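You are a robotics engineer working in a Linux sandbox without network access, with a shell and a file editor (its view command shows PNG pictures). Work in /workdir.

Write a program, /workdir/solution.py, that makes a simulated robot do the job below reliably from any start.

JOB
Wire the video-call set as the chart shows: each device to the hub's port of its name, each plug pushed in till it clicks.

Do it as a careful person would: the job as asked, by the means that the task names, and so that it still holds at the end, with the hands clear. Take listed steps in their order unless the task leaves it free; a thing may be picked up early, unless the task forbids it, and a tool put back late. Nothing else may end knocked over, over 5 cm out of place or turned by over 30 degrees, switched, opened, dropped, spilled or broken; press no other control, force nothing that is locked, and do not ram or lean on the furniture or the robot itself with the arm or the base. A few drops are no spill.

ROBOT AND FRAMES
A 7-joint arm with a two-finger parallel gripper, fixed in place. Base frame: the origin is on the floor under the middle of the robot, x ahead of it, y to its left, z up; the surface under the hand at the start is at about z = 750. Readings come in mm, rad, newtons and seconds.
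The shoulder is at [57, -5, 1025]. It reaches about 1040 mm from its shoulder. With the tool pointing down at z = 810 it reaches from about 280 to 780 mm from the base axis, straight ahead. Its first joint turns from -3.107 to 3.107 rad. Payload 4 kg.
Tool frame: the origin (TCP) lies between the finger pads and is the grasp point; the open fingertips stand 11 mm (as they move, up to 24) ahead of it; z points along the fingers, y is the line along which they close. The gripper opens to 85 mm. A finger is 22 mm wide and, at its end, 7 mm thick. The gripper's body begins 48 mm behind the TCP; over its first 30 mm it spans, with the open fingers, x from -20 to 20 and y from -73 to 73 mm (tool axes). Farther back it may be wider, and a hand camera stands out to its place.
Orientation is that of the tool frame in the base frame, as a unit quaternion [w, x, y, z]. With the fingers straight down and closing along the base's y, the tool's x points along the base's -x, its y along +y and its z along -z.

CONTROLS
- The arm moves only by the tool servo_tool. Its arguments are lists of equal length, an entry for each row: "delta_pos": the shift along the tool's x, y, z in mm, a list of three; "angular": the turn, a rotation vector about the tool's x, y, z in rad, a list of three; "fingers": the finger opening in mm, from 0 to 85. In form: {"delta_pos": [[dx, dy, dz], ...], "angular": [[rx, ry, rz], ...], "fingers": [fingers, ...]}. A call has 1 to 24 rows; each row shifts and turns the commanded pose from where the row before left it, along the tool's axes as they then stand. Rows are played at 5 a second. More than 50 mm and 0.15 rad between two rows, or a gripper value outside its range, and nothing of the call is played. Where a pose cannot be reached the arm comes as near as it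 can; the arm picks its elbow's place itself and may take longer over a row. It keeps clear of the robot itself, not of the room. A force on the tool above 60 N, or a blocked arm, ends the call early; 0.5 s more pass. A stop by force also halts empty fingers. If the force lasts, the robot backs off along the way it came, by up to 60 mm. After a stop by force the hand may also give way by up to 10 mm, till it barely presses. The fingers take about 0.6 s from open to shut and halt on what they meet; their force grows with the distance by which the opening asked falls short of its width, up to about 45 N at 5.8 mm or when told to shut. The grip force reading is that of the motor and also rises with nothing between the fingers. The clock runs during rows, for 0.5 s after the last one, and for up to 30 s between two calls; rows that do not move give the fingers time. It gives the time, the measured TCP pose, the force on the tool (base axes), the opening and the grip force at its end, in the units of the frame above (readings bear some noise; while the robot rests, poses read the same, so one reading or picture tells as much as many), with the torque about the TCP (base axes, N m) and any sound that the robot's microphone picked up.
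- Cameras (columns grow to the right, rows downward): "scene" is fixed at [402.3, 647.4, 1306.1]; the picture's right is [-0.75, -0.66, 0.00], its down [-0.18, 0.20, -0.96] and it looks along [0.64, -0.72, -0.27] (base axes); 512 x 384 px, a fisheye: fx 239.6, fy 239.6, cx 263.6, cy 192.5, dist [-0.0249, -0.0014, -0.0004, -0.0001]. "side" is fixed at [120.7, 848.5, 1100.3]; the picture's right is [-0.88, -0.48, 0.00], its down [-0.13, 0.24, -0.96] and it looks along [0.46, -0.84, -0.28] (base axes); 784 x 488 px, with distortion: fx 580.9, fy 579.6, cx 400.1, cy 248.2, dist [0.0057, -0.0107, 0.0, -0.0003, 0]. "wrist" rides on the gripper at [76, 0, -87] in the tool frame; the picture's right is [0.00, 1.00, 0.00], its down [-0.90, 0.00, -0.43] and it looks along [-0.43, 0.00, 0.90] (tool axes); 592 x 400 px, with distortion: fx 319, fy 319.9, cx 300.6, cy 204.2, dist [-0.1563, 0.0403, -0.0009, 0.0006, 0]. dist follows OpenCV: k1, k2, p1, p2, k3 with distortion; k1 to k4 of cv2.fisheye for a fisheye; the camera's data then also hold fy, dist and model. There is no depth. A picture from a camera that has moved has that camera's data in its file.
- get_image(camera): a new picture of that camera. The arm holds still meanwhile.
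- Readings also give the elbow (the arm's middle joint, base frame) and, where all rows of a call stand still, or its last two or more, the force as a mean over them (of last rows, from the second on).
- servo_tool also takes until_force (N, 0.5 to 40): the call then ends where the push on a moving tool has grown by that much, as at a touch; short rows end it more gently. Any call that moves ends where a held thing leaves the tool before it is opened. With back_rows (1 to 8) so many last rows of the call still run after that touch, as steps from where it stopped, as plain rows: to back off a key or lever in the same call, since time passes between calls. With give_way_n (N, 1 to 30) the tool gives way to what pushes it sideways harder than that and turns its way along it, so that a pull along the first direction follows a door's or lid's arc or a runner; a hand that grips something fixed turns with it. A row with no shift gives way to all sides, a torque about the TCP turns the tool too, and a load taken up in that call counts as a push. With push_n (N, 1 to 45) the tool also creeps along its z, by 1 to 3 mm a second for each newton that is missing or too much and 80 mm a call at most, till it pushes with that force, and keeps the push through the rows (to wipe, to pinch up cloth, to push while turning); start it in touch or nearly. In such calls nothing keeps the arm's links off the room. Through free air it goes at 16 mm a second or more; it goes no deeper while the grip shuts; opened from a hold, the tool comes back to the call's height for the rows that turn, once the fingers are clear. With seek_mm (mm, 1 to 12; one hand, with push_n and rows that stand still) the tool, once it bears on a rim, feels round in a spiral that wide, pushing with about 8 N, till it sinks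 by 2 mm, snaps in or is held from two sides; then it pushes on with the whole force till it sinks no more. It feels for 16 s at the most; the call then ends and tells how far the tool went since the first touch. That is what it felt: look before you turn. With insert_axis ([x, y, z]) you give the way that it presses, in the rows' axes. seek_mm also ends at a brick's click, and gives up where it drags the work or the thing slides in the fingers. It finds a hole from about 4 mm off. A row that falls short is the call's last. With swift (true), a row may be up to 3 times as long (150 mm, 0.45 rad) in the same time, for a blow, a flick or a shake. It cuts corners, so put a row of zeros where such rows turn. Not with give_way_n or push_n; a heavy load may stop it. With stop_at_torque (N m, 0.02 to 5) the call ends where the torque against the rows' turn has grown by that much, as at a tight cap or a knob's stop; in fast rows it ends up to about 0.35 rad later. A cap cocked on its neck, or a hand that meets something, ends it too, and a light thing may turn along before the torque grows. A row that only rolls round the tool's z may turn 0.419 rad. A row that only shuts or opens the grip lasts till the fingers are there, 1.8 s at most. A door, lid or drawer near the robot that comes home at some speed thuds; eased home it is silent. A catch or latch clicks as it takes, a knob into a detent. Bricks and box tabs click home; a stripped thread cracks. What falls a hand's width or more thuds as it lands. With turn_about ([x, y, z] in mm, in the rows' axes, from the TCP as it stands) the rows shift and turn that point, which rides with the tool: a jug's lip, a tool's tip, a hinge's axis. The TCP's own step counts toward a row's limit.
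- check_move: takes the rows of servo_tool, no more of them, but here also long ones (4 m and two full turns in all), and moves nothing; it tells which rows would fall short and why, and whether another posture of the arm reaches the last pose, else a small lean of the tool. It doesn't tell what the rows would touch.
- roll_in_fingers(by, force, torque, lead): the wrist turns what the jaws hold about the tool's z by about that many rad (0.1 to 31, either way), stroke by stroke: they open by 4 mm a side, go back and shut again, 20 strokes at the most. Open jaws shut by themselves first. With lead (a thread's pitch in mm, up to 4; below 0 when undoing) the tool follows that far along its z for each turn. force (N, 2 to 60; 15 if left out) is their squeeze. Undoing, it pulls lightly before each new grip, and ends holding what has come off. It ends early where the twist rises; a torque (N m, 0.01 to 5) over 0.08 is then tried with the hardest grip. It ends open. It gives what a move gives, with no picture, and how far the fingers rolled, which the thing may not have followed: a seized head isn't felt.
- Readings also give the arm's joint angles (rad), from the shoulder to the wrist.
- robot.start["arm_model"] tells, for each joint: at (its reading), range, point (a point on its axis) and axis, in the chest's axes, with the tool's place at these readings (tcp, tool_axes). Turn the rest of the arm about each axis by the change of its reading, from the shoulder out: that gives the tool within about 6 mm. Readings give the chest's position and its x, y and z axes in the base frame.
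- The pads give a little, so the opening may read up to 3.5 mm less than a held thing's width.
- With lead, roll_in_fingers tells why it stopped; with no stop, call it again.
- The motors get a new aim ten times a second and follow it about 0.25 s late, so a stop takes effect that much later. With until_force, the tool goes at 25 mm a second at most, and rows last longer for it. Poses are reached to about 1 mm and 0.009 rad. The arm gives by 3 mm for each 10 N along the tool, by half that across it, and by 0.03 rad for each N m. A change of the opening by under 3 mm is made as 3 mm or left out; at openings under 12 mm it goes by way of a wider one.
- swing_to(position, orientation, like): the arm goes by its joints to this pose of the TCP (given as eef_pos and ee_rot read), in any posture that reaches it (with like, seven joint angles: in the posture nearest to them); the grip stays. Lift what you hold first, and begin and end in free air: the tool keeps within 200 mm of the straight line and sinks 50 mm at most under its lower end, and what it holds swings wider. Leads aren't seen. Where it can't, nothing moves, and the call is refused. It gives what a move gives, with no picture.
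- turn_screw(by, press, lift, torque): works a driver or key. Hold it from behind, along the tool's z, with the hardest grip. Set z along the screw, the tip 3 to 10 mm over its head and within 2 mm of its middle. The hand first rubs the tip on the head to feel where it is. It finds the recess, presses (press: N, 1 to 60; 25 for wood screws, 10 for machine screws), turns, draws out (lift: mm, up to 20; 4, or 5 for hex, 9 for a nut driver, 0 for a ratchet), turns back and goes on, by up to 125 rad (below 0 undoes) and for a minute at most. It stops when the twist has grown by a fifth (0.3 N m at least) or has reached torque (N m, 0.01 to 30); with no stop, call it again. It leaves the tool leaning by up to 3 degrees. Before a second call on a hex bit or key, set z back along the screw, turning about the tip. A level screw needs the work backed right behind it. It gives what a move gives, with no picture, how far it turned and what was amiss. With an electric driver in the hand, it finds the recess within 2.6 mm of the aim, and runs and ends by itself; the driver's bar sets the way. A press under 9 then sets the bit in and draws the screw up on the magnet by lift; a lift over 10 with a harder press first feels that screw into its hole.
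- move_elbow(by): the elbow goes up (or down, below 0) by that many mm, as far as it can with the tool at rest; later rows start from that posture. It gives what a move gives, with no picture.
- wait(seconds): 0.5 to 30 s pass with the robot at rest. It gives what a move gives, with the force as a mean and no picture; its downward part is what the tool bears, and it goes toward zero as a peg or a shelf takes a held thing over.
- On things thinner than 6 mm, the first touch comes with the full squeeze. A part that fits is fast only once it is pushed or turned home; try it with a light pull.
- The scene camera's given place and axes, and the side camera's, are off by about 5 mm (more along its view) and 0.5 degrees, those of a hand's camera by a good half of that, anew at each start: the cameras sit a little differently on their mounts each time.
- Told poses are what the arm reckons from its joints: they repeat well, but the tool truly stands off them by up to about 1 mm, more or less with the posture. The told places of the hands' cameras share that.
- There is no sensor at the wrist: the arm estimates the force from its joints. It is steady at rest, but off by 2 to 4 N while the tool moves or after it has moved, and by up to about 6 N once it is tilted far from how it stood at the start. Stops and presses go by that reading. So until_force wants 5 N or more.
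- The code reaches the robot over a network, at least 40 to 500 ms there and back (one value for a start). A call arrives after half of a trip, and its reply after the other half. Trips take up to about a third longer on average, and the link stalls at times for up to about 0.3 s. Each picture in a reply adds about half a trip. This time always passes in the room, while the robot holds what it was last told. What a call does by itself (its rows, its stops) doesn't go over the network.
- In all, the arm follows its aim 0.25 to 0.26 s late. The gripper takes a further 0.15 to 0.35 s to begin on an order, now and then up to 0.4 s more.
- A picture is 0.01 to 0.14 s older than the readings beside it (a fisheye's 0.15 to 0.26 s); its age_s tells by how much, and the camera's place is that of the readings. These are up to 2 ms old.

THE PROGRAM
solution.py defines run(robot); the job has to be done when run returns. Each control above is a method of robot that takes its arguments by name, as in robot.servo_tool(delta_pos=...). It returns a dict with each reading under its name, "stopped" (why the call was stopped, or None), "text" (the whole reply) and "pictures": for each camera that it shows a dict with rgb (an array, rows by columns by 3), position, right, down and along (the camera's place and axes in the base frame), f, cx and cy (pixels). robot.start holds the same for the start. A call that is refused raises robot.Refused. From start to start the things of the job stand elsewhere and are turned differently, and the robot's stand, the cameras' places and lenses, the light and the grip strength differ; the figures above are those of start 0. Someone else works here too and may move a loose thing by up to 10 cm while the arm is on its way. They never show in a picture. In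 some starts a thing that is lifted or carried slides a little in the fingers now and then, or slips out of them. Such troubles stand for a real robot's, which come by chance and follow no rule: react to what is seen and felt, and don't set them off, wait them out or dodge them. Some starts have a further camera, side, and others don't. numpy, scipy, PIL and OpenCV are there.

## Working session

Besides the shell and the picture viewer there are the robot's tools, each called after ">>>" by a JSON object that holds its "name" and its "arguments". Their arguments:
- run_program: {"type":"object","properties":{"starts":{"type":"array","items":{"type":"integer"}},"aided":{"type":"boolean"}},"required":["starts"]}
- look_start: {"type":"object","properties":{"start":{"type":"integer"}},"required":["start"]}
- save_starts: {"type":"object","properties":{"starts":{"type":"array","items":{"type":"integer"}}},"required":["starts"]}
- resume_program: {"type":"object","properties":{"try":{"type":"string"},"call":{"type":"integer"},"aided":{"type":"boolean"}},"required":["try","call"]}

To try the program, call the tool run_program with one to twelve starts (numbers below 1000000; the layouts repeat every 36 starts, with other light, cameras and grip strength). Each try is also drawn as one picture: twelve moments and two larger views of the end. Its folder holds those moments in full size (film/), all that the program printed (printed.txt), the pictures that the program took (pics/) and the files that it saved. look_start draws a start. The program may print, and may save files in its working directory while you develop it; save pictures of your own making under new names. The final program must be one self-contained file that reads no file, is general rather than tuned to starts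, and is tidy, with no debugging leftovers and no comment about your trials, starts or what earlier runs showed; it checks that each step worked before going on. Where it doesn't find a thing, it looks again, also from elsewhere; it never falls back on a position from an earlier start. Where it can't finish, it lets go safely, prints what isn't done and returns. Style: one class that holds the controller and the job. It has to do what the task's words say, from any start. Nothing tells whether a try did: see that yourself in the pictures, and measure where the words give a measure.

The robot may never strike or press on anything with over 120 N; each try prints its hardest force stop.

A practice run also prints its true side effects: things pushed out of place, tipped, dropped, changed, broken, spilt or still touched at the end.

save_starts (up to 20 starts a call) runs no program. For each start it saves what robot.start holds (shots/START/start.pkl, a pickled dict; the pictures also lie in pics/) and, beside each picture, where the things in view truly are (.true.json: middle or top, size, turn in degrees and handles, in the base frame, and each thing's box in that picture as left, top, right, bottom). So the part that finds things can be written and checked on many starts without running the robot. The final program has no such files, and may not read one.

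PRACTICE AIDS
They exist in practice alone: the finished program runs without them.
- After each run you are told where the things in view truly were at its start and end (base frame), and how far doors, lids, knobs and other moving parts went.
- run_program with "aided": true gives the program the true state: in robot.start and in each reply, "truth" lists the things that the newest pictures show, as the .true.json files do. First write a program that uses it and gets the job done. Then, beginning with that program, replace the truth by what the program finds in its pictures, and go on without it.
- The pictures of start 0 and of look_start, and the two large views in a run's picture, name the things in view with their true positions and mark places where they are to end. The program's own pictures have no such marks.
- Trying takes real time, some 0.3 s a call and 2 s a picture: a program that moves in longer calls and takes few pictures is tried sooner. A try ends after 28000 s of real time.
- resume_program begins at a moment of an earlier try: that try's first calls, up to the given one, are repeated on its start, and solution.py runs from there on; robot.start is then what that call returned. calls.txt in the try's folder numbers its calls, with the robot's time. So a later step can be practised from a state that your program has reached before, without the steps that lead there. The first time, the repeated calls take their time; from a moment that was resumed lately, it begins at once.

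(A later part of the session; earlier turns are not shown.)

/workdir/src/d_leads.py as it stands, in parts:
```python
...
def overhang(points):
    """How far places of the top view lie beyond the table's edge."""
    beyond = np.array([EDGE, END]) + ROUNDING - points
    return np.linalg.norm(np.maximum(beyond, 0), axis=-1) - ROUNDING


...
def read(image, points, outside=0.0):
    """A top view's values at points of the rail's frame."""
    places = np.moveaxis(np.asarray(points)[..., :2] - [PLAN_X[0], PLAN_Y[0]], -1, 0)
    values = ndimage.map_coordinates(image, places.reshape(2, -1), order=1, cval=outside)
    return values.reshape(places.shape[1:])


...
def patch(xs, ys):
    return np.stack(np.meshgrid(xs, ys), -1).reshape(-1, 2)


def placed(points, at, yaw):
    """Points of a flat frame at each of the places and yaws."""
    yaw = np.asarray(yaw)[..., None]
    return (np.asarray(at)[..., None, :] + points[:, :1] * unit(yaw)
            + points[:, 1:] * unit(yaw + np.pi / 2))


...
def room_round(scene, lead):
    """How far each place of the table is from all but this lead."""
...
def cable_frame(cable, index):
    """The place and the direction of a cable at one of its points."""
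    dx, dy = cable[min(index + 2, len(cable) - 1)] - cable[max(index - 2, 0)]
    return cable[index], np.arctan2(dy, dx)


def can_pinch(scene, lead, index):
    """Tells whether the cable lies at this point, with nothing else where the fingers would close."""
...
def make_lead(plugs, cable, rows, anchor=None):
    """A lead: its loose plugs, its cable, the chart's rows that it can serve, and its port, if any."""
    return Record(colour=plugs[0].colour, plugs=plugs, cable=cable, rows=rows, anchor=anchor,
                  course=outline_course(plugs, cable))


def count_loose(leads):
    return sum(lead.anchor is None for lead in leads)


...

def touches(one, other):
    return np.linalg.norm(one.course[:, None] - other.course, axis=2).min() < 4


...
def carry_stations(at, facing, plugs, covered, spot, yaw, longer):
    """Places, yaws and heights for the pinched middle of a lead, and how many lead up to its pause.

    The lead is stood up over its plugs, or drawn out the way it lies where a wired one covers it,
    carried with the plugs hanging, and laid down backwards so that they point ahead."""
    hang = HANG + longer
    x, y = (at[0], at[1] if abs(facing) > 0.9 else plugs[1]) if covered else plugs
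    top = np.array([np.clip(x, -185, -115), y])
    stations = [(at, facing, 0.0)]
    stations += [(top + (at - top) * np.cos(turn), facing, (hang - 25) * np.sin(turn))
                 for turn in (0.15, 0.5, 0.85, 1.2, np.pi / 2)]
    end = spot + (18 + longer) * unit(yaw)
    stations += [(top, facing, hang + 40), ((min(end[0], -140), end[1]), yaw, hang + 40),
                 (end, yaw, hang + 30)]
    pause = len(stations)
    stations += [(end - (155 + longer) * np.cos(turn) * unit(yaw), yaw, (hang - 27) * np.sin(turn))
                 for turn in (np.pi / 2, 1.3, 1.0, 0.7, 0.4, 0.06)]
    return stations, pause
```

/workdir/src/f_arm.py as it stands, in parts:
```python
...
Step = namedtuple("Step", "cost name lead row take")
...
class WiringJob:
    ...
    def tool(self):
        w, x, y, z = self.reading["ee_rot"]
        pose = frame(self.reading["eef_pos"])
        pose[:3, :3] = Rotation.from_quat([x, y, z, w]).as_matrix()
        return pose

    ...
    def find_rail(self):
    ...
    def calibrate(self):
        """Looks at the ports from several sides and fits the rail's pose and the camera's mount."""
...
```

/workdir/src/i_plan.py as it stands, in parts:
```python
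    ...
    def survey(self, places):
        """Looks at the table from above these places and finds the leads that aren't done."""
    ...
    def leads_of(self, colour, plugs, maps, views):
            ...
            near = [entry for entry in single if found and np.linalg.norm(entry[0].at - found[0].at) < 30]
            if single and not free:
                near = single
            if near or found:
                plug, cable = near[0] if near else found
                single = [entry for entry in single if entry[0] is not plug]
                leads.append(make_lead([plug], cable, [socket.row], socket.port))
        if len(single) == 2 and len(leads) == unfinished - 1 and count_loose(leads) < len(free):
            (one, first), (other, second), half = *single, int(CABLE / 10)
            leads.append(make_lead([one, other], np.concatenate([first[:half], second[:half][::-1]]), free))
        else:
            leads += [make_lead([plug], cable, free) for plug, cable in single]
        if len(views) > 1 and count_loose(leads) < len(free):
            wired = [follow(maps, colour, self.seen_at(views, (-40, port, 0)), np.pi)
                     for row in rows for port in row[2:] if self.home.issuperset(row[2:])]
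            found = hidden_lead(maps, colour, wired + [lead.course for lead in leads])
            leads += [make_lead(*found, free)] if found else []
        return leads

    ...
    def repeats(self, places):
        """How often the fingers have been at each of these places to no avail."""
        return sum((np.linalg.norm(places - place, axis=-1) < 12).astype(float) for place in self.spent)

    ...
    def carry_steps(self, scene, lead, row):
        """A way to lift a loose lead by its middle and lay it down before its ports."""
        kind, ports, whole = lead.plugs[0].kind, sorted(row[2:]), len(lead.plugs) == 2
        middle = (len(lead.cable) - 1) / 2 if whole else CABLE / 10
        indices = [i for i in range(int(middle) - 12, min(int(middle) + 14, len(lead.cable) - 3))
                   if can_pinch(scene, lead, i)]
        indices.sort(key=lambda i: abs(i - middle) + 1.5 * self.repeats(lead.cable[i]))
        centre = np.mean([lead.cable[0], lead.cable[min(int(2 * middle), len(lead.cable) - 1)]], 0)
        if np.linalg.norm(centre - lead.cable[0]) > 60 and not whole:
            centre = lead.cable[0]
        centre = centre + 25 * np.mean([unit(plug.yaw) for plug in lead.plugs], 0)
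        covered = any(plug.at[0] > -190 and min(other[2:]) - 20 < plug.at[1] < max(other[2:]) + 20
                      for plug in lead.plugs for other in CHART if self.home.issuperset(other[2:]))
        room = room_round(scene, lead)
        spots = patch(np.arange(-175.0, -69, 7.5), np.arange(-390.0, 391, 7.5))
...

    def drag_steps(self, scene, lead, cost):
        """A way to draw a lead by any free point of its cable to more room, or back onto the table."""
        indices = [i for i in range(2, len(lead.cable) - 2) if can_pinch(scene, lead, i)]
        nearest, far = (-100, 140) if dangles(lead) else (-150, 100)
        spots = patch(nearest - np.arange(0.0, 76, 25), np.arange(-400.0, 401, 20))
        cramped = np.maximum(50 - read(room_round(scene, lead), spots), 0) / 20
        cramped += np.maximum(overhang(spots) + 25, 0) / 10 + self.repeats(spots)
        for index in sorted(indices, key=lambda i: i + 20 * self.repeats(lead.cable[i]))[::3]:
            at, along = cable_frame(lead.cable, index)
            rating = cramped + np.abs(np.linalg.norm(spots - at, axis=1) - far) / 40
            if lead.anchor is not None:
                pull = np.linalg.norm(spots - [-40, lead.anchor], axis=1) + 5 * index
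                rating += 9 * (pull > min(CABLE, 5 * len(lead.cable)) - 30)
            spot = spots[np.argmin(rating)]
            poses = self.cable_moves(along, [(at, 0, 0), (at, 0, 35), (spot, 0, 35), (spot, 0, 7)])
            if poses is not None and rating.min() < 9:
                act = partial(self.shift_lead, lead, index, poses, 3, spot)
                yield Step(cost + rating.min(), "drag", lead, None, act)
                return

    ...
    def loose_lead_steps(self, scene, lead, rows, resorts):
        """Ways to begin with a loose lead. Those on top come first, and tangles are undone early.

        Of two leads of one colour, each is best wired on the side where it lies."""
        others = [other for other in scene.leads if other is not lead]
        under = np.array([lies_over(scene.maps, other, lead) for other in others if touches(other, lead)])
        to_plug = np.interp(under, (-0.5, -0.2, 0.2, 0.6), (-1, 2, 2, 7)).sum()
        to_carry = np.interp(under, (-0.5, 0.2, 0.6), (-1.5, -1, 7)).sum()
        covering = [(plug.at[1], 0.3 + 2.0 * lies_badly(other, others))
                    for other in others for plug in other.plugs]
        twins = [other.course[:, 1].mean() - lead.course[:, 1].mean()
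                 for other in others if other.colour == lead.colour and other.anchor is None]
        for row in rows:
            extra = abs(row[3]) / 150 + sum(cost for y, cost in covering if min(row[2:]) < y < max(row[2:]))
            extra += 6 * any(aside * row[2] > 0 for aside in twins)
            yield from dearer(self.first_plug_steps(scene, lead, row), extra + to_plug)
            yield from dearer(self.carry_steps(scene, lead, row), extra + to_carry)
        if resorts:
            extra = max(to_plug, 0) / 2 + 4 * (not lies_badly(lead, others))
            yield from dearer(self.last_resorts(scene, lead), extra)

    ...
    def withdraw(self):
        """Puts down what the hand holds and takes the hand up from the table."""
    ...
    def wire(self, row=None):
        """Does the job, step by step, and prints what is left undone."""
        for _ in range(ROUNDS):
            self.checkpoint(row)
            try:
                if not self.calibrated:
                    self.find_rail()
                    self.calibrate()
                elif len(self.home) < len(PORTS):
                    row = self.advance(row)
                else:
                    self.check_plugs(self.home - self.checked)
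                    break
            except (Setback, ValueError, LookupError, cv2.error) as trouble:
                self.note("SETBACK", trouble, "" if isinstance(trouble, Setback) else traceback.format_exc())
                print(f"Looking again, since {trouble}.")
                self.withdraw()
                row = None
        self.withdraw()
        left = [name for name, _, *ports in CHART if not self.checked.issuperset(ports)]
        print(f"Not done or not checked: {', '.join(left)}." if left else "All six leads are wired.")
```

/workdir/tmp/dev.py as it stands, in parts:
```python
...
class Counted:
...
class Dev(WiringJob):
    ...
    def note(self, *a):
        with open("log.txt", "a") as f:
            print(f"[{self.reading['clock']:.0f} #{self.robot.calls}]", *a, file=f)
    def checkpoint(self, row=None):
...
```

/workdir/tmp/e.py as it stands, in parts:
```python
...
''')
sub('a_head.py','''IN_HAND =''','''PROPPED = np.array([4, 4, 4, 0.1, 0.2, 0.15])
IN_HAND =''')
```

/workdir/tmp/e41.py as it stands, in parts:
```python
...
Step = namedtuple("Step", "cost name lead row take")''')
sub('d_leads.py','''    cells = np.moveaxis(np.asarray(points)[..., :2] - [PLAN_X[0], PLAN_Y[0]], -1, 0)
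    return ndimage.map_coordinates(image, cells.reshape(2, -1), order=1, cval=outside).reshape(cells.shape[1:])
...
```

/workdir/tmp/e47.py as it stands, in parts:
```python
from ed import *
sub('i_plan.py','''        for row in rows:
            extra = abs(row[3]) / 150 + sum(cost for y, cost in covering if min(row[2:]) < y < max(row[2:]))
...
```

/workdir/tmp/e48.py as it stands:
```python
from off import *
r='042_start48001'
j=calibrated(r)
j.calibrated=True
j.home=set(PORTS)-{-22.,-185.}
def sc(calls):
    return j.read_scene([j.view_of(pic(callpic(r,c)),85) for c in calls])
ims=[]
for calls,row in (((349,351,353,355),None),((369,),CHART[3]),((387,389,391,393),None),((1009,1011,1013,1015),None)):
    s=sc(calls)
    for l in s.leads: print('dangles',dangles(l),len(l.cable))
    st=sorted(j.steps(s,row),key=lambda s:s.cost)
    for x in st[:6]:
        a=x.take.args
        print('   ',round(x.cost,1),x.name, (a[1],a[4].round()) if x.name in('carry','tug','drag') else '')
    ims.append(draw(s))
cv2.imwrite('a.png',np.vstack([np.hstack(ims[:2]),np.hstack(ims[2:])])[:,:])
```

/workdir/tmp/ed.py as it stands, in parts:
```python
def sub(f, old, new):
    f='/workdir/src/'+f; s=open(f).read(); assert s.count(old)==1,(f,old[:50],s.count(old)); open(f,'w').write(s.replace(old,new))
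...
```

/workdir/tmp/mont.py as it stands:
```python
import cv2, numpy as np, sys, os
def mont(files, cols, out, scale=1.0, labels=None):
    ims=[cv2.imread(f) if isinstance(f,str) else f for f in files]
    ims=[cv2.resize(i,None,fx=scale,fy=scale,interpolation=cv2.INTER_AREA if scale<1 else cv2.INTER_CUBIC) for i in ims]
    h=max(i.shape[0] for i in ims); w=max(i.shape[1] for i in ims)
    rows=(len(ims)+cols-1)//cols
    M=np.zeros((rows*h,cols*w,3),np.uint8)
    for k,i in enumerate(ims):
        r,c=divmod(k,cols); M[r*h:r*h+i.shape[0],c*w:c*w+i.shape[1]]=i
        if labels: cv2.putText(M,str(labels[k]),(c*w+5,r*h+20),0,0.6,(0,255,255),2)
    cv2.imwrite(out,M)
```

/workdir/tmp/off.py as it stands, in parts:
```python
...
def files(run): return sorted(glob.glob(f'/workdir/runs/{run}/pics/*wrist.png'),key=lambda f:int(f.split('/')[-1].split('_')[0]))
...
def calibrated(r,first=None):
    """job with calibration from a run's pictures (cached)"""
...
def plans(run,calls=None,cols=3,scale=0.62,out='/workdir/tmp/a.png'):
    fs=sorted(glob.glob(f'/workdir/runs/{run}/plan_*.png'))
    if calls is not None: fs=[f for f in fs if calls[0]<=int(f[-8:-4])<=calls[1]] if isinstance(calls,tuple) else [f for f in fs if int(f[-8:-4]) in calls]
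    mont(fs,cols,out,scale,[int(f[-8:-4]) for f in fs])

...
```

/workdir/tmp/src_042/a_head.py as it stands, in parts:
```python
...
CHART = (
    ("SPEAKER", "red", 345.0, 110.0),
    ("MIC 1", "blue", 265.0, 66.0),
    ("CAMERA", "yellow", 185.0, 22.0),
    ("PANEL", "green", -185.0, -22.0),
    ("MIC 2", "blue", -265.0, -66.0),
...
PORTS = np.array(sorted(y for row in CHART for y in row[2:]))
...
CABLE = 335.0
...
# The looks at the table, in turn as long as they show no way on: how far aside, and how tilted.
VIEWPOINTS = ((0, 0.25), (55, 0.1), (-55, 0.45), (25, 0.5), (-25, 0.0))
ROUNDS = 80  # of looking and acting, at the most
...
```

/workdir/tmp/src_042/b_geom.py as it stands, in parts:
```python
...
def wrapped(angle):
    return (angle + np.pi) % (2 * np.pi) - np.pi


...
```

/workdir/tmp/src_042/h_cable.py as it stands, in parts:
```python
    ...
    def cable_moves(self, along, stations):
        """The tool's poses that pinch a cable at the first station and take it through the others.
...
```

```bash
cd /workdir && for f in mk.sh final.py tmp/res.sh tmp/res.py tmp/dev.py tmp/full.py tmp/ed.py tmp/brief.sh; do echo "--- $f"; cat $f; done; ls -la main.py
```

```text
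--- mk.sh
#!/bin/bash
# usage: mk.sh tail.py ...
cd /workdir; cat src/[a-z]_*.py > main.py; cat main.py "$@" > solution.py; python3 -m py_compile solution.py
--- final.py
"""Builds the clean solution.py from src (drops the note and checkpoint lines)."""
import glob,re
s=''.join(open(f).read() for f in sorted(glob.glob('/workdir/src/[a-z]_*.py')))
s=''.join(l for l in s.splitlines(True) if not re.match(r'\s*self\.(note|checkpoint)\(',l))
a='''    def wire(self, row=None):
        """Does the job, step by step, and prints what is left undone."""
'''
assert a in s
s=s.replace(a,'''    def wire(self):
        """Does the job, step by step, and prints what is left undone."""
        row = None
''')
s=re.sub(r'\n+(\n# -----+ [^\n]*\n)',r'\n\n\1',s)
s=re.sub(r'\n+(\n    # -----+ )',r'\n\1',s)
s=re.sub(r'(?m)^( *# )-----+( [^\n]*)$',lambda m:m[1]+'-'*(108-len(m[1])-len(m[2]))+m[2],s)
s=re.sub(r'\n{4,}','\n\n\n',s)
s+='''

def run(robot):
    WiringJob(robot).wire()
'''
open('/workdir/solution.py','w').write(s)
--- tmp/res.sh
#!/bin/bash
# res.sh run call rounds : build a solution that goes on from a checkpoint
cd /workdir
cat > tmp/res.py <<EOT

def run(robot):
    j = Dev.resume(robot, "$1", $2)
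    j.rounds, j.limit = 0, $3
    try:
        j.wire(j.row)
    except Exception as e:
        j.note(traceback.format_exc()); print(repr(e))
    print("home", len(j.home), "rounds", j.rounds, "setbacks", open("log.txt").read().count("SETBACK"))
EOT
./mk.sh tmp/dev.py tmp/res.py
--- tmp/res.py

def run(robot):
    j = Dev.resume(robot, "038_start2035", 220)
    j.rounds, j.limit = 0, 1
    try:
        j.wire(j.row)
    except Exception as e:
        j.note(traceback.format_exc()); print(repr(e))
    print("home", len(j.home), "rounds", j.rounds, "setbacks", open("log.txt").read().count("SETBACK"))
--- tmp/dev.py

import pickle, os, traceback
np.set_printoptions(suppress=True, linewidth=200, legacy="1.25")
class Counted:
    def __init__(self, robot, calls=0):
        self.inner, self.calls, self.start, self.Refused = robot, calls, robot.start, robot.Refused
    def __getattr__(self, name):
        def call(**kw):
            self.calls += 1
            return getattr(self.inner, name)(**kw)
        return call

class Dev(WiringJob):
    limit = 44
    def note(self, *a):
        with open("log.txt", "a") as f:
            print(f"[{self.reading['clock']:.0f} #{self.robot.calls}]", *a, file=f)
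    def checkpoint(self, row=None):
        state = {k: v for k, v in self.__dict__.items() if k not in ("robot", "reading")}
        state["reading"] = {k: v for k, v in self.reading.items() if k != "pictures"}
        state["row"] = row
        pickle.dump(state, open(f"ck_{self.robot.calls}.pkl", "wb"))
        self.note("checkpoint", sorted(self.home))
        self.rounds = getattr(self, "rounds", 0) + 1
        if self.rounds > self.limit:
            raise RuntimeError("too many rounds")
    @classmethod
    def resume(cls, robot, run, call):
        j = cls.__new__(cls)
        j.__dict__.update(pickle.load(open(f"/workdir/runs/{run}/ck_{call}.pkl", "rb")))
        j.robot = Counted(robot, call)
        for k, v in dict(calibrated=True, blind=0, checked=set(), fruitless=0, entangled=False).items(): j.__dict__.setdefault(k, v)
        return j
    def command(self, control, **kw):
        super().command(control, **kw)
        r = self.reading
        if r["stopped"] or "out of reach" in r["text"]:
            txt = " / ".join(l for l in r["text"].split("\n") if not l.startswith(("clock", "ee_rot", "chest", "moment", "elbow")))
            if "until_force" not in kw or "reach" in r["text"]:
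                self.note("   STOP", repr(r["stopped"]), txt[:520])
    def overview(self, *ys):
        vs = []
        self.fingers = OPEN
        for y in ys:
            self.travel(self.eye_at(carry(self.rail, (-145, y, -37)), 380, 0, 0.45, above=0.18)); vs.append(self.look())
        maps, _ = top_view(vs, self.rail)
        return maps, find_plugs(maps)
    def look(self):
        v = super().look()
        self.shots = getattr(self, "shots", 0) + 1
        self.note("   (pic", self.shots, ")") if False else None
        return v
    def read_scene(self, views):
        scene = super().read_scene(views)
        COL = dict(red=(0,0,255),blue=(255,120,0),green=(0,200,0),yellow=(0,220,255),white=(255,255,255))
        im = np.clip(sum(scene.maps[c][::-1,::-1,None]*np.array(COL[c])*0.9 for c in scene.maps)+scene.fixed[::-1,::-1,None]*60,0,255).astype(np.uint8).copy()
        px = lambda p: np.round(np.stack([PLAN_Y[-1]-p[...,1],PLAN_X[-1]-p[...,0]],-1)).astype(np.int32)
        for l in scene.leads:
            cv2.polylines(im,[px(l.cable)],False,(255,0,255),1)
            for p in l.plugs:
                cv2.arrowedLine(im,tuple(px(p.at)),tuple(px(p.at+30*unit(p.yaw))),(255,0,255) if lies_free(scene,p) else (0,0,0),2)
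        cv2.imwrite(f"plan_{self.robot.calls:04d}.png", im[:390,130:1130])
        return scene
--- tmp/full.py

def run(robot):
    j = Dev(Counted(robot))
    try:
        j.wire()
    except Exception:
        j.note(traceback.format_exc()); print(traceback.format_exc()[-200:])
    print("home", len(j.home), "rounds", getattr(j, "rounds", 0), "setbacks", open("log.txt").read().count("SETBACK"))
--- tmp/ed.py
def sub(f, old, new):
    f='/workdir/src/'+f; s=open(f).read(); assert s.count(old)==1,(f,old[:50],s.count(old)); open(f,'w').write(s.replace(old,new))
def repl(f, a, b, new):
    f='/workdir/src/'+f; s=open(f).read(); i=s.index(a); k=s.index(b,i) if b else len(s); open(f,'w').write(s[:i]+new+s[k:])
--- tmp/brief.sh
#!/bin/bash
# brief.sh run [from] [to]
grep -E "steps|SETBACK|joints|pinched|Error|Refused" /workdir/runs/$1/log.txt | sed -E "s/array//g; s/\), \(/ | /g; s/'//g" | cut -c1-${2:-170}
-rw-r--r-- 1 agent agent 85705 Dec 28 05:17 main.py
```

```bash
cd /workdir && cat > tmp/flip.py <<'E'

_cs = carry_stations
def carry_stations(at, facing, plugs, covered, spot, yaw, longer):
    return _cs(at, float(wrapped(facing + np.pi)), plugs, covered, spot, yaw, longer)
def run(robot):
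    j = Dev(Counted(robot))
    j.find_rail(); j.calibrate()
    for colour in ("yellow", "green", "blue"):
        try:
            scene = j.survey([-345, -115, 115, 345])
            steps = sorted([s for s in j.steps(scene, None) if s.name == "carry" and s.lead.colour == colour], key=lambda s: s.cost)
            j.note("FLIP", colour, steps[0].cost); steps[0].take()
            scene = j.survey([np.mean(steps[0].row[2:])])
            steps = sorted([s for s in j.steps(scene, steps[0].row) if s.name == "plug" and s.lead.colour == colour], key=lambda s: s.cost)
            steps[0].take()
            print(colour, "went in")
        except Exception as e:
            print(colour, repr(e)); j.note(traceback.format_exc()); j.withdraw()
    j.withdraw()
E
./mk.sh tmp/dev.py tmp/flip.py
```

```text
(no output)
```

>>> {"name": "run_program", "arguments": {"starts": [0]}}

```text
start 0: the program ran to its end; ended at 370 s after 149 calls; force stops 0; side effects: none; picture: runs/043_start0/film.png
truly, at the start (base frame, mm): red lead middle [506.0, -22.0, 753.0]; red plug middle [588.0, 42.0, 756.0], turned -68.0 degrees; red plug middle [609.0, -10.0, 756.0], turned -68.0 degrees; blue lead middle [508.0, 245.0, 753.0]; blue plug middle [611.0, 232.0, 756.0], turned -113.0 degrees; blue plug middle [589.0, 180.0, 756.0], turned -113.0 degrees; yellow lead middle [454.0, 449.0, 752.0]; yellow plug middle [552.0, 473.0, 755.0], turned -92.0 degrees; yellow plug middle [550.0, 417.0, 755.0], turned -92.0 degrees; green lead middle [495.0, -236.0, 752.0]; green plug middle [597.0, -240.0, 755.0], turned -108.0 degrees; green plug middle [578.0, -293.0, 755.0], turned -109.0 degrees; blue lead middle [485.0, -189.0, 755.0]; blue plug middle [541.0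, -108.0, 756.0], turned -54.0 degrees; blue plug middle [582.0, -142.0, 757.0], turned -50.0 degrees; white lead middle [409.0, 308.0, 751.0]
truly, at the end (base frame, mm): red lead middle [506.0, -22.0, 753.0]; red plug middle [588.0, 42.0, 756.0], turned -68.0 degrees; red plug middle [609.0, -10.0, 756.0], turned -68.0 degrees; blue lead middle [508.0, 245.0, 753.0]; blue plug middle [611.0, 232.0, 756.0], turned -113.0 degrees; blue plug middle [589.0, 180.0, 756.0], turned -113.0 degrees; yellow lead middle [520.0, 235.0, 768.0]; yellow plug middle [543.0, 94.0, 755.0], turned 21.0 degrees; yellow plug middle [646.0, 285.0, 786.0], turned 90.0 degrees; green lead middle [509.0, 94.0, 764.0]; green plug middle [498.0, -17.0, 755.0], turned 18.0 degrees; green plug middle [646.0, 78.0, 786.0], turned 89.0 degrees; blue lead middle [523.0, -157.0, 766.0]; blue plug middle [648.0, -165.0, 786.0], turned 88.0 degrees; blue plug middle [583.0, -88.0, 756.0], turned 112.0 degrees; white lead middle [409.0, 308.0, 751.0]
yellow went in
green went in
blue went in
```

```bash
cd /workdir/tmp && python3 - <<'E'
from ed import *
# 1. the unseen middle keeps its length
sub('i_plan.py','''            (one, first), (other, second), half = *single, int(CABLE / 10)
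            leads.append(make_lead([one, other], np.concatenate([first[:half], second[:half][::-1]]), free))
''','''            (one, first), (other, second) = single
            leads.append(make_lead([one, other], joined(first, second), free))
''')
sub('d_leads.py','''def count_loose(leads):''','''def joined(first, second):
    """A whole cable from the courses of its two ends. What isn't seen between them keeps its length."""
    half = int(CABLE / 10)
    first, second = first[:half], second[:half][::-1]
    unseen = np.linspace(first[-1], second[0], 2 * half + 2 - len(first) - len(second))[1:-1]
    return np.concatenate([first, unseen, second])


def count_loose(leads):''')
sub('d_leads.py','''def touches(one, other):''','''def trails_off(lead):
    """Tells whether a loose lead runs over the table's edge and doesn't come back."""
    return lead.anchor is None and len(lead.plugs) == 1 and overhang(lead.cable[-1]) > -8


def touches(one, other):''')
# 2. hoist
sub('i_plan.py','''    def drag_steps(self, scene, lead, cost):''','''    def hoist_steps(self, scene, lead):
        """A way to lift a hanging lead by the end that is left and lay it along the table's front."""
        indices = [i for i in range(2, min(len(lead.cable) - 1, int(CABLE / 10)))
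                   if overhang(lead.cable[i]) < 8 and can_pinch(scene, lead, i)]
        indices.sort(key=lambda i: abs(overhang(lead.cable[i]) + 15) + 30 * self.repeats(lead.cable[i]))
        room, spots = room_round(scene, lead), patch([-175.0], np.arange(-220.0, 221, 20))
        for index in indices[:12:3]:
            at, along = cable_frame(lead.cable, index)
            longer, options = CABLE / 2 - 5 * index, []
            for yaw in (-np.pi / 2, np.pi / 2):
                line = placed(patch(np.arange(-150, longer + 30, 20), [0]), spots - [15, 0], yaw)
                rating = (np.maximum(40 - read(room, line), 0).mean(1) / 10 + self.repeats(spots)
                          + np.abs(spots[:, 1] - at[1]) / 300)
                options.append((rating.min(), spots[np.argmin(rating)], yaw))
            for rating, spot, yaw in sorted(options, key=lambda option: option[0]):
                facing = yaw + wrapped(along - np.pi)
                stations, pause = carry_stations(at, facing, at, False, spot, yaw, longer, -230)
                poses = self.cable_moves(along, stations)
                if poses is not None:
                    act = partial(self.shift_lead, lead, index, poses, pause, spot)
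                    yield Step(6 + rating, "hoist", lead, None, act)
                    return

    def drag_steps(self, scene, lead, cost):''')
sub('d_leads.py','''def carry_stations(at, facing, plugs, covered, spot, yaw, longer):''','''def carry_stations(at, facing, plugs, covered, spot, yaw, longer, nearest=-185):''')
sub('d_leads.py','''np.clip(x, -185, -115)''','''np.clip(x, nearest, -115)''')
sub('i_plan.py','''        if resorts:
''','''        if resorts and trails_off(lead):
            yield from self.hoist_steps(scene, lead)
        if resorts:
''')
# 4. giving up
sub('i_plan.py','''        for _ in range(ROUNDS):
            self.checkpoint(row)
''','''        for count in range(ROUNDS):
            self.checkpoint(row)
            hopeful = self.blind < 2 * len(VIEWPOINTS) and count < ROUNDS - 3
''')
sub('i_plan.py','''elif len(self.home) < len(PORTS):''','''elif len(self.home) < len(PORTS) and hopeful:''')
E
cd .. && ./mk.sh && cd tmp && python3 e48.py && python3 - <<'E'
from off import *
r='042_start48001'
j=calibrated(r); j.calibrated=True; j.home=set(PORTS)-{-22.,-185.}
st={k:v for k,v in j.__dict__.items() if k not in('robot',)}
st['row']=None
for c in (368,383,1008):
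    st['row']=CHART[3] if c==368 else None
    pickle.dump(st,open(f'/workdir/runs/{r}/ck_{c}.pkl','wb'))
E
python3 - <<'E'
s=open('/workdir/tmp/dev.py').read()
s=s.replace("""        j.robot = Counted(robot, call)
""","""        j.robot = Counted(robot, call)
        if "eef_pos" in robot.start and run.startswith("042"):
            j.reading = robot.start; j.aim = j.tool()
""")
open('/workdir/tmp/dev.py','w').write(s)
E
./res.sh 042_start48001 1008 9
```

```text
scene [('green', [([-67.0, -402.0], 0.2, 1.2), ([-82.0, -348.0], 0.3, 1.1)], 67, ['PANEL'], None)]
dangles False 67
    9.5 carry (37, array([-175., -278.]))
    14.1 draw 
    14.5 tug (3, array([-220., -300.]))
    14.8 tug (3, array([-220., -300.]))
    17.0 drag (2, array([-200., -400.]))
    22.2 plug 
scene [('green', [([-164.0, -232.0], -0.1, 1.2), ([-171.0, -320.0], -0.2, 1.1)], 66, ['PANEL'], None)]
dangles False 66
    9.9 plug 
    11.8 carry (23, array([-160., -330.]))
scene [('green', [([-184.0, -60.0], 0.2, 0.9)], 15, ['PANEL'], None)]
dangles False 15
    6.1 hoist 
    14.1 tug (3, array([-200.,  -50.]))
    17.1 drag (2, array([-200., -160.]))
scene [('green', [([-214.0, -82.0], 0.1, 0.9)], 5, ['PANEL'], None)]
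dangles False 5
    6.0 hoist 
    17.0 drag (2, array([-200.,    0.]))
```

>>> {"name": "resume_program", "arguments": {"try": "042_start48001", "call": 1008}}

```text
start 48001: the program ran to its end; ended at 2180 s after 145 calls; force stops 0; side effects: none; picture: runs/044_start48001/film.png
truly, at the start (base frame, mm): red lead middle [387.0, -18.0, 753.0]; red plug middle [491.0, -16.0, 756.0], turned -105.0 degrees; red plug middle [476.0, -70.0, 756.0], turned -105.0 degrees; blue lead middle [384.0, 120.0, 753.0]; blue plug middle [485.0, 98.0, 756.0], turned -118.0 degrees; blue plug middle [459.0, 49.0, 756.0], turned -118.0 degrees; yellow lead middle [416.0, 354.0, 752.0]; yellow plug middle [516.0, 369.0, 755.0], turned -98.0 degrees; yellow plug middle [509.0, 313.0, 755.0], turned -98.0 degrees; green lead middle [392.0, -398.0, 752.0]; green plug middle [480.0, -348.0, 755.0], turned -76.0 degrees; green plug middle [493.0, -402.0, 755.0], turned -76.0 degrees; blue lead middle [386.0, -148.0, 753.0]; blue plug middle [487.0, -171.0, 756.0], turned -119.0 degrees; blue plug middle [460.0, -220.0, 756.0], turned -118.0 degrees; white lead middle [302.0, 201.0, 750.0]
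truly, at the end (base frame, mm): red lead middle [465.0, 227.0, 772.0]; red plug middle [549.0, 345.0, 786.0], turned -89.0 degrees; red plug middle [549.0, 110.0, 786.0], turned -90.0 degrees; blue lead middle [459.0, 165.0, 765.0]; blue plug middle [549.0, 265.0, 786.0], turned -89.0 degrees; blue plug middle [548.0, 66.0, 786.0], turned -90.0 degrees; yellow lead middle [454.0, 104.0, 767.0]; yellow plug middle [546.0, 185.0, 786.0], turned -89.0 degrees; yellow plug middle [546.0, 22.0, 786.0], turned -92.0 degrees; green lead middle [455.0, -115.0, 772.0]; green plug middle [546.0, -23.0, 786.0], turned -89.0 degrees; green plug middle [546.0, -185.0, 786.0], turned -91.0 degrees; blue lead middle [459.0, -166.0, 766.0]; blue plug middle [548.0, -66.0, 785.0], turned -89.0 degrees; blue plug middle [548.0, -265.0, 786.0], turned -91.0 degrees; white lead middle [465.0, -228.0, 771.0]
Looking again, since the green cable isn't between the fingers, or not alone.
Looking again, since the green cable isn't between the fingers, or not alone.
All six leads are wired.
home 12 rounds 7 setbacks 2
```

```bash
cd /workdir && grep -vE "push|probe|checkpoint|joints|unwound" runs/044_start48001/log.txt | cut -c1-220 | head -40; cd tmp; python3 -c "
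from off import *
r='044_start48001'
fs=files(r); print(len(fs),[f.split('/')[-1][:4] for f in fs])
plans(r,cols=2,scale=0.7)
"
```

```text
[1938 #1017] scene [('green', [([-214.0, -82.0], 0.2, 0.9)], 5, ['PANEL'], None)]
[1938 #1017] steps [(6.0, 'hoist', 'green', None), (17.0, 'drag', 'green', None)]
[1944 #1019] pinch green [-248.  -88.] shift [-0.1  0.5] 0.7
[1948 #1022] pinched 2.8 41.6 [-0.51  0.32  3.32]
[1968 #1024] carried 2.8 [ 0.15 -1.86  0.11]
[1991 #1037] scene [('green', [([-180.0, -194.0], -1.1, 1.2), ([-136.0, 59.0], 0.1, 1.2)], 66, ['PANEL'], None)]
[1991 #1037] steps [(7.3, 'carry', 'green', 'PANEL'), (9.7, 'plug', 'green', 'PANEL'), (14.2, 'draw', 'green', None), (14.3, 'tug', 'green', None), (14.3, 'tug', 'green', None), (15.4, 'draw', 'green', None), (17.0, 'dra
[1997 #1039] pinch green [-270.  -48.] shift [-2.5  0.2] 0.76
[2001 #1042] pinched 0.0 31.7 [-0.77 -0.12  0.74]
[2001 #1042] SETBACK the green cable isn't between the fingers, or not alone 
[2026 #1054] scene [('green', [([-180.0, -194.0], -1.1, 1.2), ([-136.0, 58.0], 0.1, 1.2)], 66, ['PANEL'], None)]
[2026 #1054] steps [(8.8, 'carry', 'green', 'PANEL'), (9.7, 'plug', 'green', 'PANEL'), (14.2, 'draw', 'green', None), (14.3, 'tug', 'green', None), (14.3, 'tug', 'green', None), (15.4, 'draw', 'green', None), (17.0, 'dra
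[2032 #1056] pinch green [-270.  -49.] shift [-2.5  0.2] 0.74
[2036 #1059] pinched 0.0 31.8 [-0.05  0.51  0.72]
[2036 #1059] SETBACK the green cable isn't between the fingers, or not alone 
[2060 #1071] scene [('green', [([-180.0, -194.0], -1.1, 1.2), ([-136.0, 58.0], 0.1, 1.2)], 66, ['PANEL'], None)]
[2060 #1071] steps [(9.7, 'plug', 'green', 'PANEL'), (11.7, 'carry', 'green', 'PANEL'), (14.2, 'draw', 'green', None), (14.3, 'tug', 'green', None), (14.3, 'tug', 'green', None), (15.4, 'draw', 'green', None), (17.0, 'dr
[2068 #1075] take green [-180. -194.] -1.11 moved [0. 1.] 1.3 share 0.9
[2068 #1075] 3d green [0.118, 0.063, -0.308, 0.014, 0.007, 0.001] 0.89 0.007
[2071 #1077] gap 16.0 42.0 [-0.14 -0.63  0.72] [ 0.122  0.19   0.073  0.001 -0.003  0.002] [ 0. -0. -0.  0.  0. -0.]
[2076 #1080] in hand [-0.142  0.264 -0.001 -0.    -0.     0.005] 0.69 free [0] 0 rail [-0.21   0.019 -0.413  0.    -0.    -0.   ] 67
[2087 #1089] seat green -185.0 -0.2 0.84
[2100 #1094] scene [('green', [([-137.0, 60.0], 0.9, 1.2)], 69, ['PANEL'], -185.0)]
[2100 #1094] steps [(1.5, 'tug', 'green', 'PANEL'), (8.0, 'drag', 'green', None)]
[2104 #1096] pinch green [-162.   29.] shift [ 0.4 -0.3] 0.91
[2108 #1099] pinched 3.2 41.5 [-0.75 -1.39  2.29]
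[2115 #1101] carried 3.2 [ 0.2   1.98 -0.11]
[2129 #1108] scene [('green', [([-137.0, -33.0], 0.9, 1.2)], 68, ['PANEL'], -185.0)]
[2129 #1108] steps [(0.0, 'plug', 'green', 'PANEL'), (2.7, 'tug', 'green', 'PANEL'), (3.9, 'plug', 'green', 'PANEL'), (8.0, 'drag', 'green', None)]
[2135 #1112] take green [-137.  -33.] 0.9 moved [ 0.  -0.5] 1.26 share 0.9
[2135 #1112] 3d green [0.02, 0.025, -0.585, 0.017, 0.006, 0.001] 0.91 0.006
[2138 #1114] gap 16.0 42.2 [0.75 1.24 1.01] [ 0.634  0.163 -0.046  0.004 -0.001  0.002] [ 0.  0.  0. -0.  0.  0.]
[2142 #1117] in hand [ 0.351  0.438 -0.    -0.    -0.     0.003] 0.65 free [0] 0 rail [-0.234 -0.186  0.03   0.    -0.    -0.   ] 138
[2154 #1126] seat green -22.0 0.4 0.93
[2156 #1128] seat white -345.0 0.2 0.79
[2158 #1130] seat blue -265.0 -0.0 0.8
[2160 #1132] seat green -185.0 0.2 0.92
[2161 #1134] seat white -110.0 -2.5 0.81
[2163 #1136] seat blue -66.0 -1.2 0.85
[2164 #1138] seat green -22.0 -1.3 0.86
42 ['1077', '1079', '1081', '1083', '1086', '1099', '1101', '1103', '1105', '1107', '1116', '1118', '1120', '1122', '1124', '1134', '1136', '1138', '1140', '1142', '1144', '1149', '1158', '1162', '1165', '1176', '1179', '1181', '1186', '1195', '1197', '1199', '1202', '1204', '1206', '1208', '1210', '1212', '1214', '1216', '1218', '1220']
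```

View /workdir/tmp/a.png

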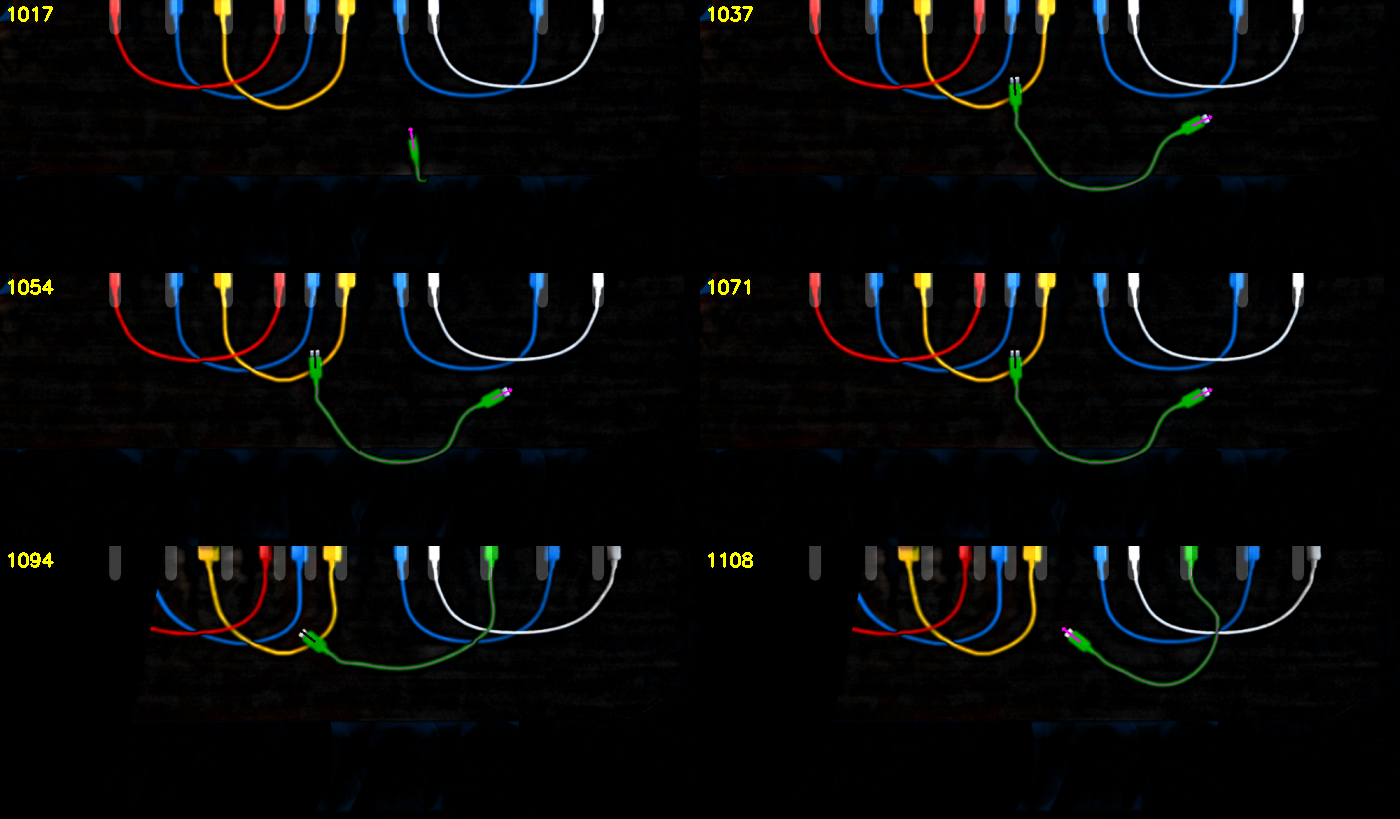

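```bash
cd /workdir/tmp && python3 - <<'E'
from ed import *
sub('i_plan.py','abs(i - middle) + 1.5 * self.repeats(lead.cable[i])','abs(i - middle) + 4 * self.repeats(lead.cable[i])')
E
cp ../runs/042_start48001/ck_1008.pkl ../runs/042_start48001/ck_1052.pkl; ./res.sh 042_start48001 1052 14
```

```text
(no output)
```

>>> {"name": "resume_program", "arguments": {"try": "042_start48001", "call": 1052}}

```text
start 48001: the program ran to its end; ended at 2201 s after 137 calls; force stops 0; side effects: call panel lead a on the floor; call panel lead b on the floor; picture: runs/045_start48001/film.png
truly, at the start (base frame, mm): red lead middle [387.0, -18.0, 753.0]; red plug middle [491.0, -16.0, 756.0], turned -105.0 degrees; red plug middle [476.0, -70.0, 756.0], turned -105.0 degrees; blue lead middle [384.0, 120.0, 753.0]; blue plug middle [485.0, 98.0, 756.0], turned -118.0 degrees; blue plug middle [459.0, 49.0, 756.0], turned -118.0 degrees; yellow lead middle [416.0, 354.0, 752.0]; yellow plug middle [516.0, 369.0, 755.0], turned -98.0 degrees; yellow plug middle [509.0, 313.0, 755.0], turned -98.0 degrees; green lead middle [392.0, -398.0, 752.0]; green plug middle [480.0, -348.0, 755.0], turned -76.0 degrees; green plug middle [493.0, -402.0, 755.0], turned -76.0 degrees; blue lead middle [386.0, -148.0, 753.0]; blue plug middle [487.0, -171.0, 756.0], turned -119.0 degrees; blue plug middle [460.0, -220.0, 756.0], turned -118.0 degrees; white lead middle [302.0, 201.0, 750.0]
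truly, at the end (base frame, mm): red lead middle [465.0, 227.0, 772.0]; red plug middle [549.0, 345.0, 786.0], turned -90.0 degrees; red plug middle [549.0, 110.0, 786.0], turned -90.0 degrees; blue lead middle [459.0, 165.0, 765.0]; blue plug middle [549.0, 265.0, 786.0], turned -89.0 degrees; blue plug middle [548.0, 66.0, 786.0], turned -90.0 degrees; yellow lead middle [454.0, 105.0, 767.0]; yellow plug middle [546.0, 185.0, 786.0], turned -89.0 degrees; yellow plug middle [546.0, 22.0, 786.0], turned -92.0 degrees; green lead middle [249.0, -124.0, 3.0]; green plug middle [385.0, -69.0, 5.0], turned -88.0 degrees; green plug middle [297.0, -159.0, 5.0], turned -76.0 degrees; blue lead middle [459.0, -166.0, 766.0]; blue plug middle [548.0, -66.0, 785.0], turned -89.0 degrees; blue plug middle [548.0, -265.0, 786.0], turned -91.0 degrees; white lead middle [465.0, -228.0, 772.0]
Looking again, since there is no good way to go on from this view.
Looking again, since there is no good way to go on from this view.
Looking again, since there is no good way to go on from this view.
Looking again, since the arm was held up on its way.
Looking again, since there is no good way to go on from this view.
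Looking again, since there is no good way to go on from this view.
Looking again, since there is no good way to go on from this view.
Looking again, since there is no good way to go on from this view.
Looking again, since there is no good way to go on from this view.
Looking again, since the arm was held up on its way.
Looking again, since there is no good way to go on from this view.
Looking again, since there is no good way to go on from this view.
Not done or not checked: PANEL.
home 10 rounds 13 setbacks 12
```

```bash
cd /workdir && grep -vE "push|probe|checkpoint|seat|scene|steps" runs/045_start48001/log.txt | cut -c1-520 | sed -n 1,22p; ls runs/045_start48001/film
```

```text
[2008 #1053] unwound [-0.215 -0.035 -0.611  1.986  0.091  0.955 -0.443] [0.204, 0.314, -0.089, 1.602, 0.028, 1.223, -0.3]
[2016 #1061] joints [-0.412, 0.36, 0.756, 1.597, -0.504, 1.21, 1.288]
[2016 #1061] SETBACK there is no good way to go on from this view 
[2027 #1070] joints [1.051, 0.531, 0.333, 1.218, -0.105, 1.344, -0.749]
[2027 #1070] SETBACK there is no good way to go on from this view 
[2038 #1079] joints [1.208, -1.309, 1.014, 1.684, 1.171, 1.621, 0.07]
[2045 #1080] unwound [ 1.208 -1.309  1.014  1.684  1.171  1.621  0.07 ] [-0.45, 0.38, 0.016, 1.499, -0.01, 1.26, 0.466]
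[2045 #1080] SETBACK there is no good way to go on from this view 
[2055 #1088]    STOP None eef_pos: [317.6, 322.4, 1011.6] / contact_force: [-0.5, -1.1, 0.6] / finger_gap: 85.2 / grip_force: 0.2 / joint angles: [-1.45, -1.545, -0.524, 1.918, -1.279, 2.049, 0.349] / out of reach, approached as far as the arm can: row 5 (row 5: the arm would meet the robot's body; short by 7.0 mm and 0.0 rad) / joints allow a turn about the tool's z of: [3.316, 0.0]
[2055 #1088] SETBACK the arm was held up on its way 
[2056 #1089]    STOP None eef_pos: [314.7, 322.7, 1017.9] / contact_force: [0.2, 0.1, -0.4] / finger_gap: 85.2 / grip_force: 0.1 / joint angles: [-1.443, -1.529, -0.517, 1.911, -1.271, 2.051, 0.351] / out of reach, approached as far as the arm can: row 1 (row 1: the arm would meet the robot's body; short by 14.0 mm and 0.0 rad) / joints allow a turn about the tool's z of: [3.316, 0.0]
[2065 #1091] unwound [-1.443 -1.529 -0.517  1.911 -1.271  2.051  0.351] [0.105, 0.234, -0.183, 1.548, 0.044, 1.36, -0.29]
[2073 #1099] joints [0.908, -0.958, 1.25, 1.96, 0.798, 1.1, 0.183]
[2077 #1100] unwound [ 0.908 -0.958  1.25   1.96   0.798  1.1    0.183] [-0.445, 0.38, 0.016, 1.503, -0.005, 1.257, 0.461]
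[2077 #1100] SETBACK there is no good way to go on from this view 
[2088 #1109] joints [0.539, 0.504, -0.23, 1.265, 0.11, 1.384, -0.764]
[2088 #1109] SETBACK there is no good way to go on from this view 
[2099 #1118] joints [-0.449, 0.347, 0.7, 1.6, -0.48, 1.196, 1.271]
[2099 #1118] SETBACK there is no good way to go on from this view 
[2110 #1127] joints [1.0, 0.529, 0.236, 1.215, -0.045, 1.34, -0.792]
[2110 #1127] SETBACK there is no good way to go on from this view 
[2121 #1136] joints [1.182, -1.267, 1.065, 1.679, 1.126, 1.564, 0.103]
00_1926s.png
01_1926s.png
02_2027s.png
03_2027s.png
04_2027s.png
05_2027s.png
06_2135s.png
07_2135s.png
08_2135s.png
09_2135s.png
10_2201s.png
11_2201s.png
```

```bash
cd /workdir/tmp && python3 - <<'E'
from ed import *
sub('a_head.py','((0, 0.25), (55, 0.1), (-55, 0.45), (25, 0.5), (-25, 0.0))','((0, 0.25), (55, 0.1), (-55, 0.3), (25, 0.3), (-25, 0.0))')
E
./res.sh 042_start48001 383 12
```

```text
(no output)
```

>>> {"name": "resume_program", "arguments": {"try": "042_start48001", "call": 383}}

```text
start 48001: the program ran to its end; ended at 898 s after 111 calls; force stops 0; side effects: none; picture: runs/046_start48001/film.png
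truly, at the start (base frame, mm): red lead middle [387.0, -18.0, 753.0]; red plug middle [491.0, -16.0, 756.0], turned -105.0 degrees; red plug middle [476.0, -70.0, 756.0], turned -105.0 degrees; blue lead middle [384.0, 120.0, 753.0]; blue plug middle [485.0, 98.0, 756.0], turned -118.0 degrees; blue plug middle [459.0, 49.0, 756.0], turned -118.0 degrees; yellow lead middle [416.0, 354.0, 752.0]; yellow plug middle [516.0, 369.0, 755.0], turned -98.0 degrees; yellow plug middle [509.0, 313.0, 755.0], turned -98.0 degrees; green lead middle [392.0, -398.0, 752.0]; green plug middle [480.0, -348.0, 755.0], turned -76.0 degrees; green plug middle [493.0, -402.0, 755.0], turned -76.0 degrees; blue lead middle [386.0, -148.0, 753.0]; blue plug middle [487.0, -171.0, 756.0], turned -119.0 degrees; blue plug middle [460.0, -220.0, 756.0], turned -118.0 degrees; white lead middle [302.0, 201.0, 750.0]
truly, at the end (base frame, mm): red lead middle [465.0, 228.0, 772.0]; red plug middle [549.0, 345.0, 786.0], turned -90.0 degrees; red plug middle [549.0, 110.0, 786.0], turned -90.0 degrees; blue lead middle [459.0, 165.0, 765.0]; blue plug middle [549.0, 265.0, 786.0], turned -89.0 degrees; blue plug middle [548.0, 66.0, 786.0], turned -90.0 degrees; yellow lead middle [453.0, 102.0, 768.0]; yellow plug middle [546.0, 185.0, 786.0], turned -89.0 degrees; yellow plug middle [546.0, 22.0, 786.0], turned -91.0 degrees; green lead middle [456.0, -110.0, 769.0]; green plug middle [546.0, -22.0, 787.0], turned -90.0 degrees; green plug middle [546.0, -185.0, 786.0], turned -90.0 degrees; blue lead middle [459.0, -166.0, 766.0]; blue plug middle [548.0, -66.0, 785.0], turned -89.0 degrees; blue plug middle [548.0, -265.0, 786.0], turned -91.0 degrees; white lead middle [465.0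, -228.0, 771.0]
All six leads are wired.
home 12 rounds 5 setbacks 0
```

```bash
cd /workdir/runs && cat 03[6-9]_*/printed.txt 04[0-2]_*/printed.txt | grep "Looking" | sed -E 's/(red|blue|green|yellow|white)/X/' | sort | uniq -c | sort -rn; ls -d 03[6-9]_* 04[0-2]_* | wc -l; grep -l "slipped\|moved in" 0*/printed.txt; grep -h "SETBACK" 0[2-4]*/log.txt | sed -E 's/.*SETBACK //; s/(red|blue|green|yellow|white)/X/' | cut -c1-70 | sort | uniq -c | sort -rn | head -20
```

```text
     34 Looking again, since there is no good way to go on from this view.
      9 Looking again, since the arm was held up on its way.
      8 Looking again, since the X plug isn't gripped by its sides.
      6 Looking again, since the X cable isn't between the fingers, or not alone.
      2 Looking again, since the X lead isn't where it was.
      1 Looking again, since the plug doesn't find the port.
62
     44 there is no good way to go on from this view
     20 there is no good way to go on from this view 
     16 the X lead isn't where it was
      8 the X cable isn't between the fingers, or not alone 
      6 the arm was held up on its way 
      6 the arm was held up on its way
      4 the X plug isn't in its port
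      4 the X plug isn't gripped by its sides
      2 the plug doesn't find the port
      2 the X lead isn't where it was 
      2 the X cable isn't between the fingers, or not alone
      1 the plug doesn't find the port 
      1 the X plug isn't gripped by its sides 
```

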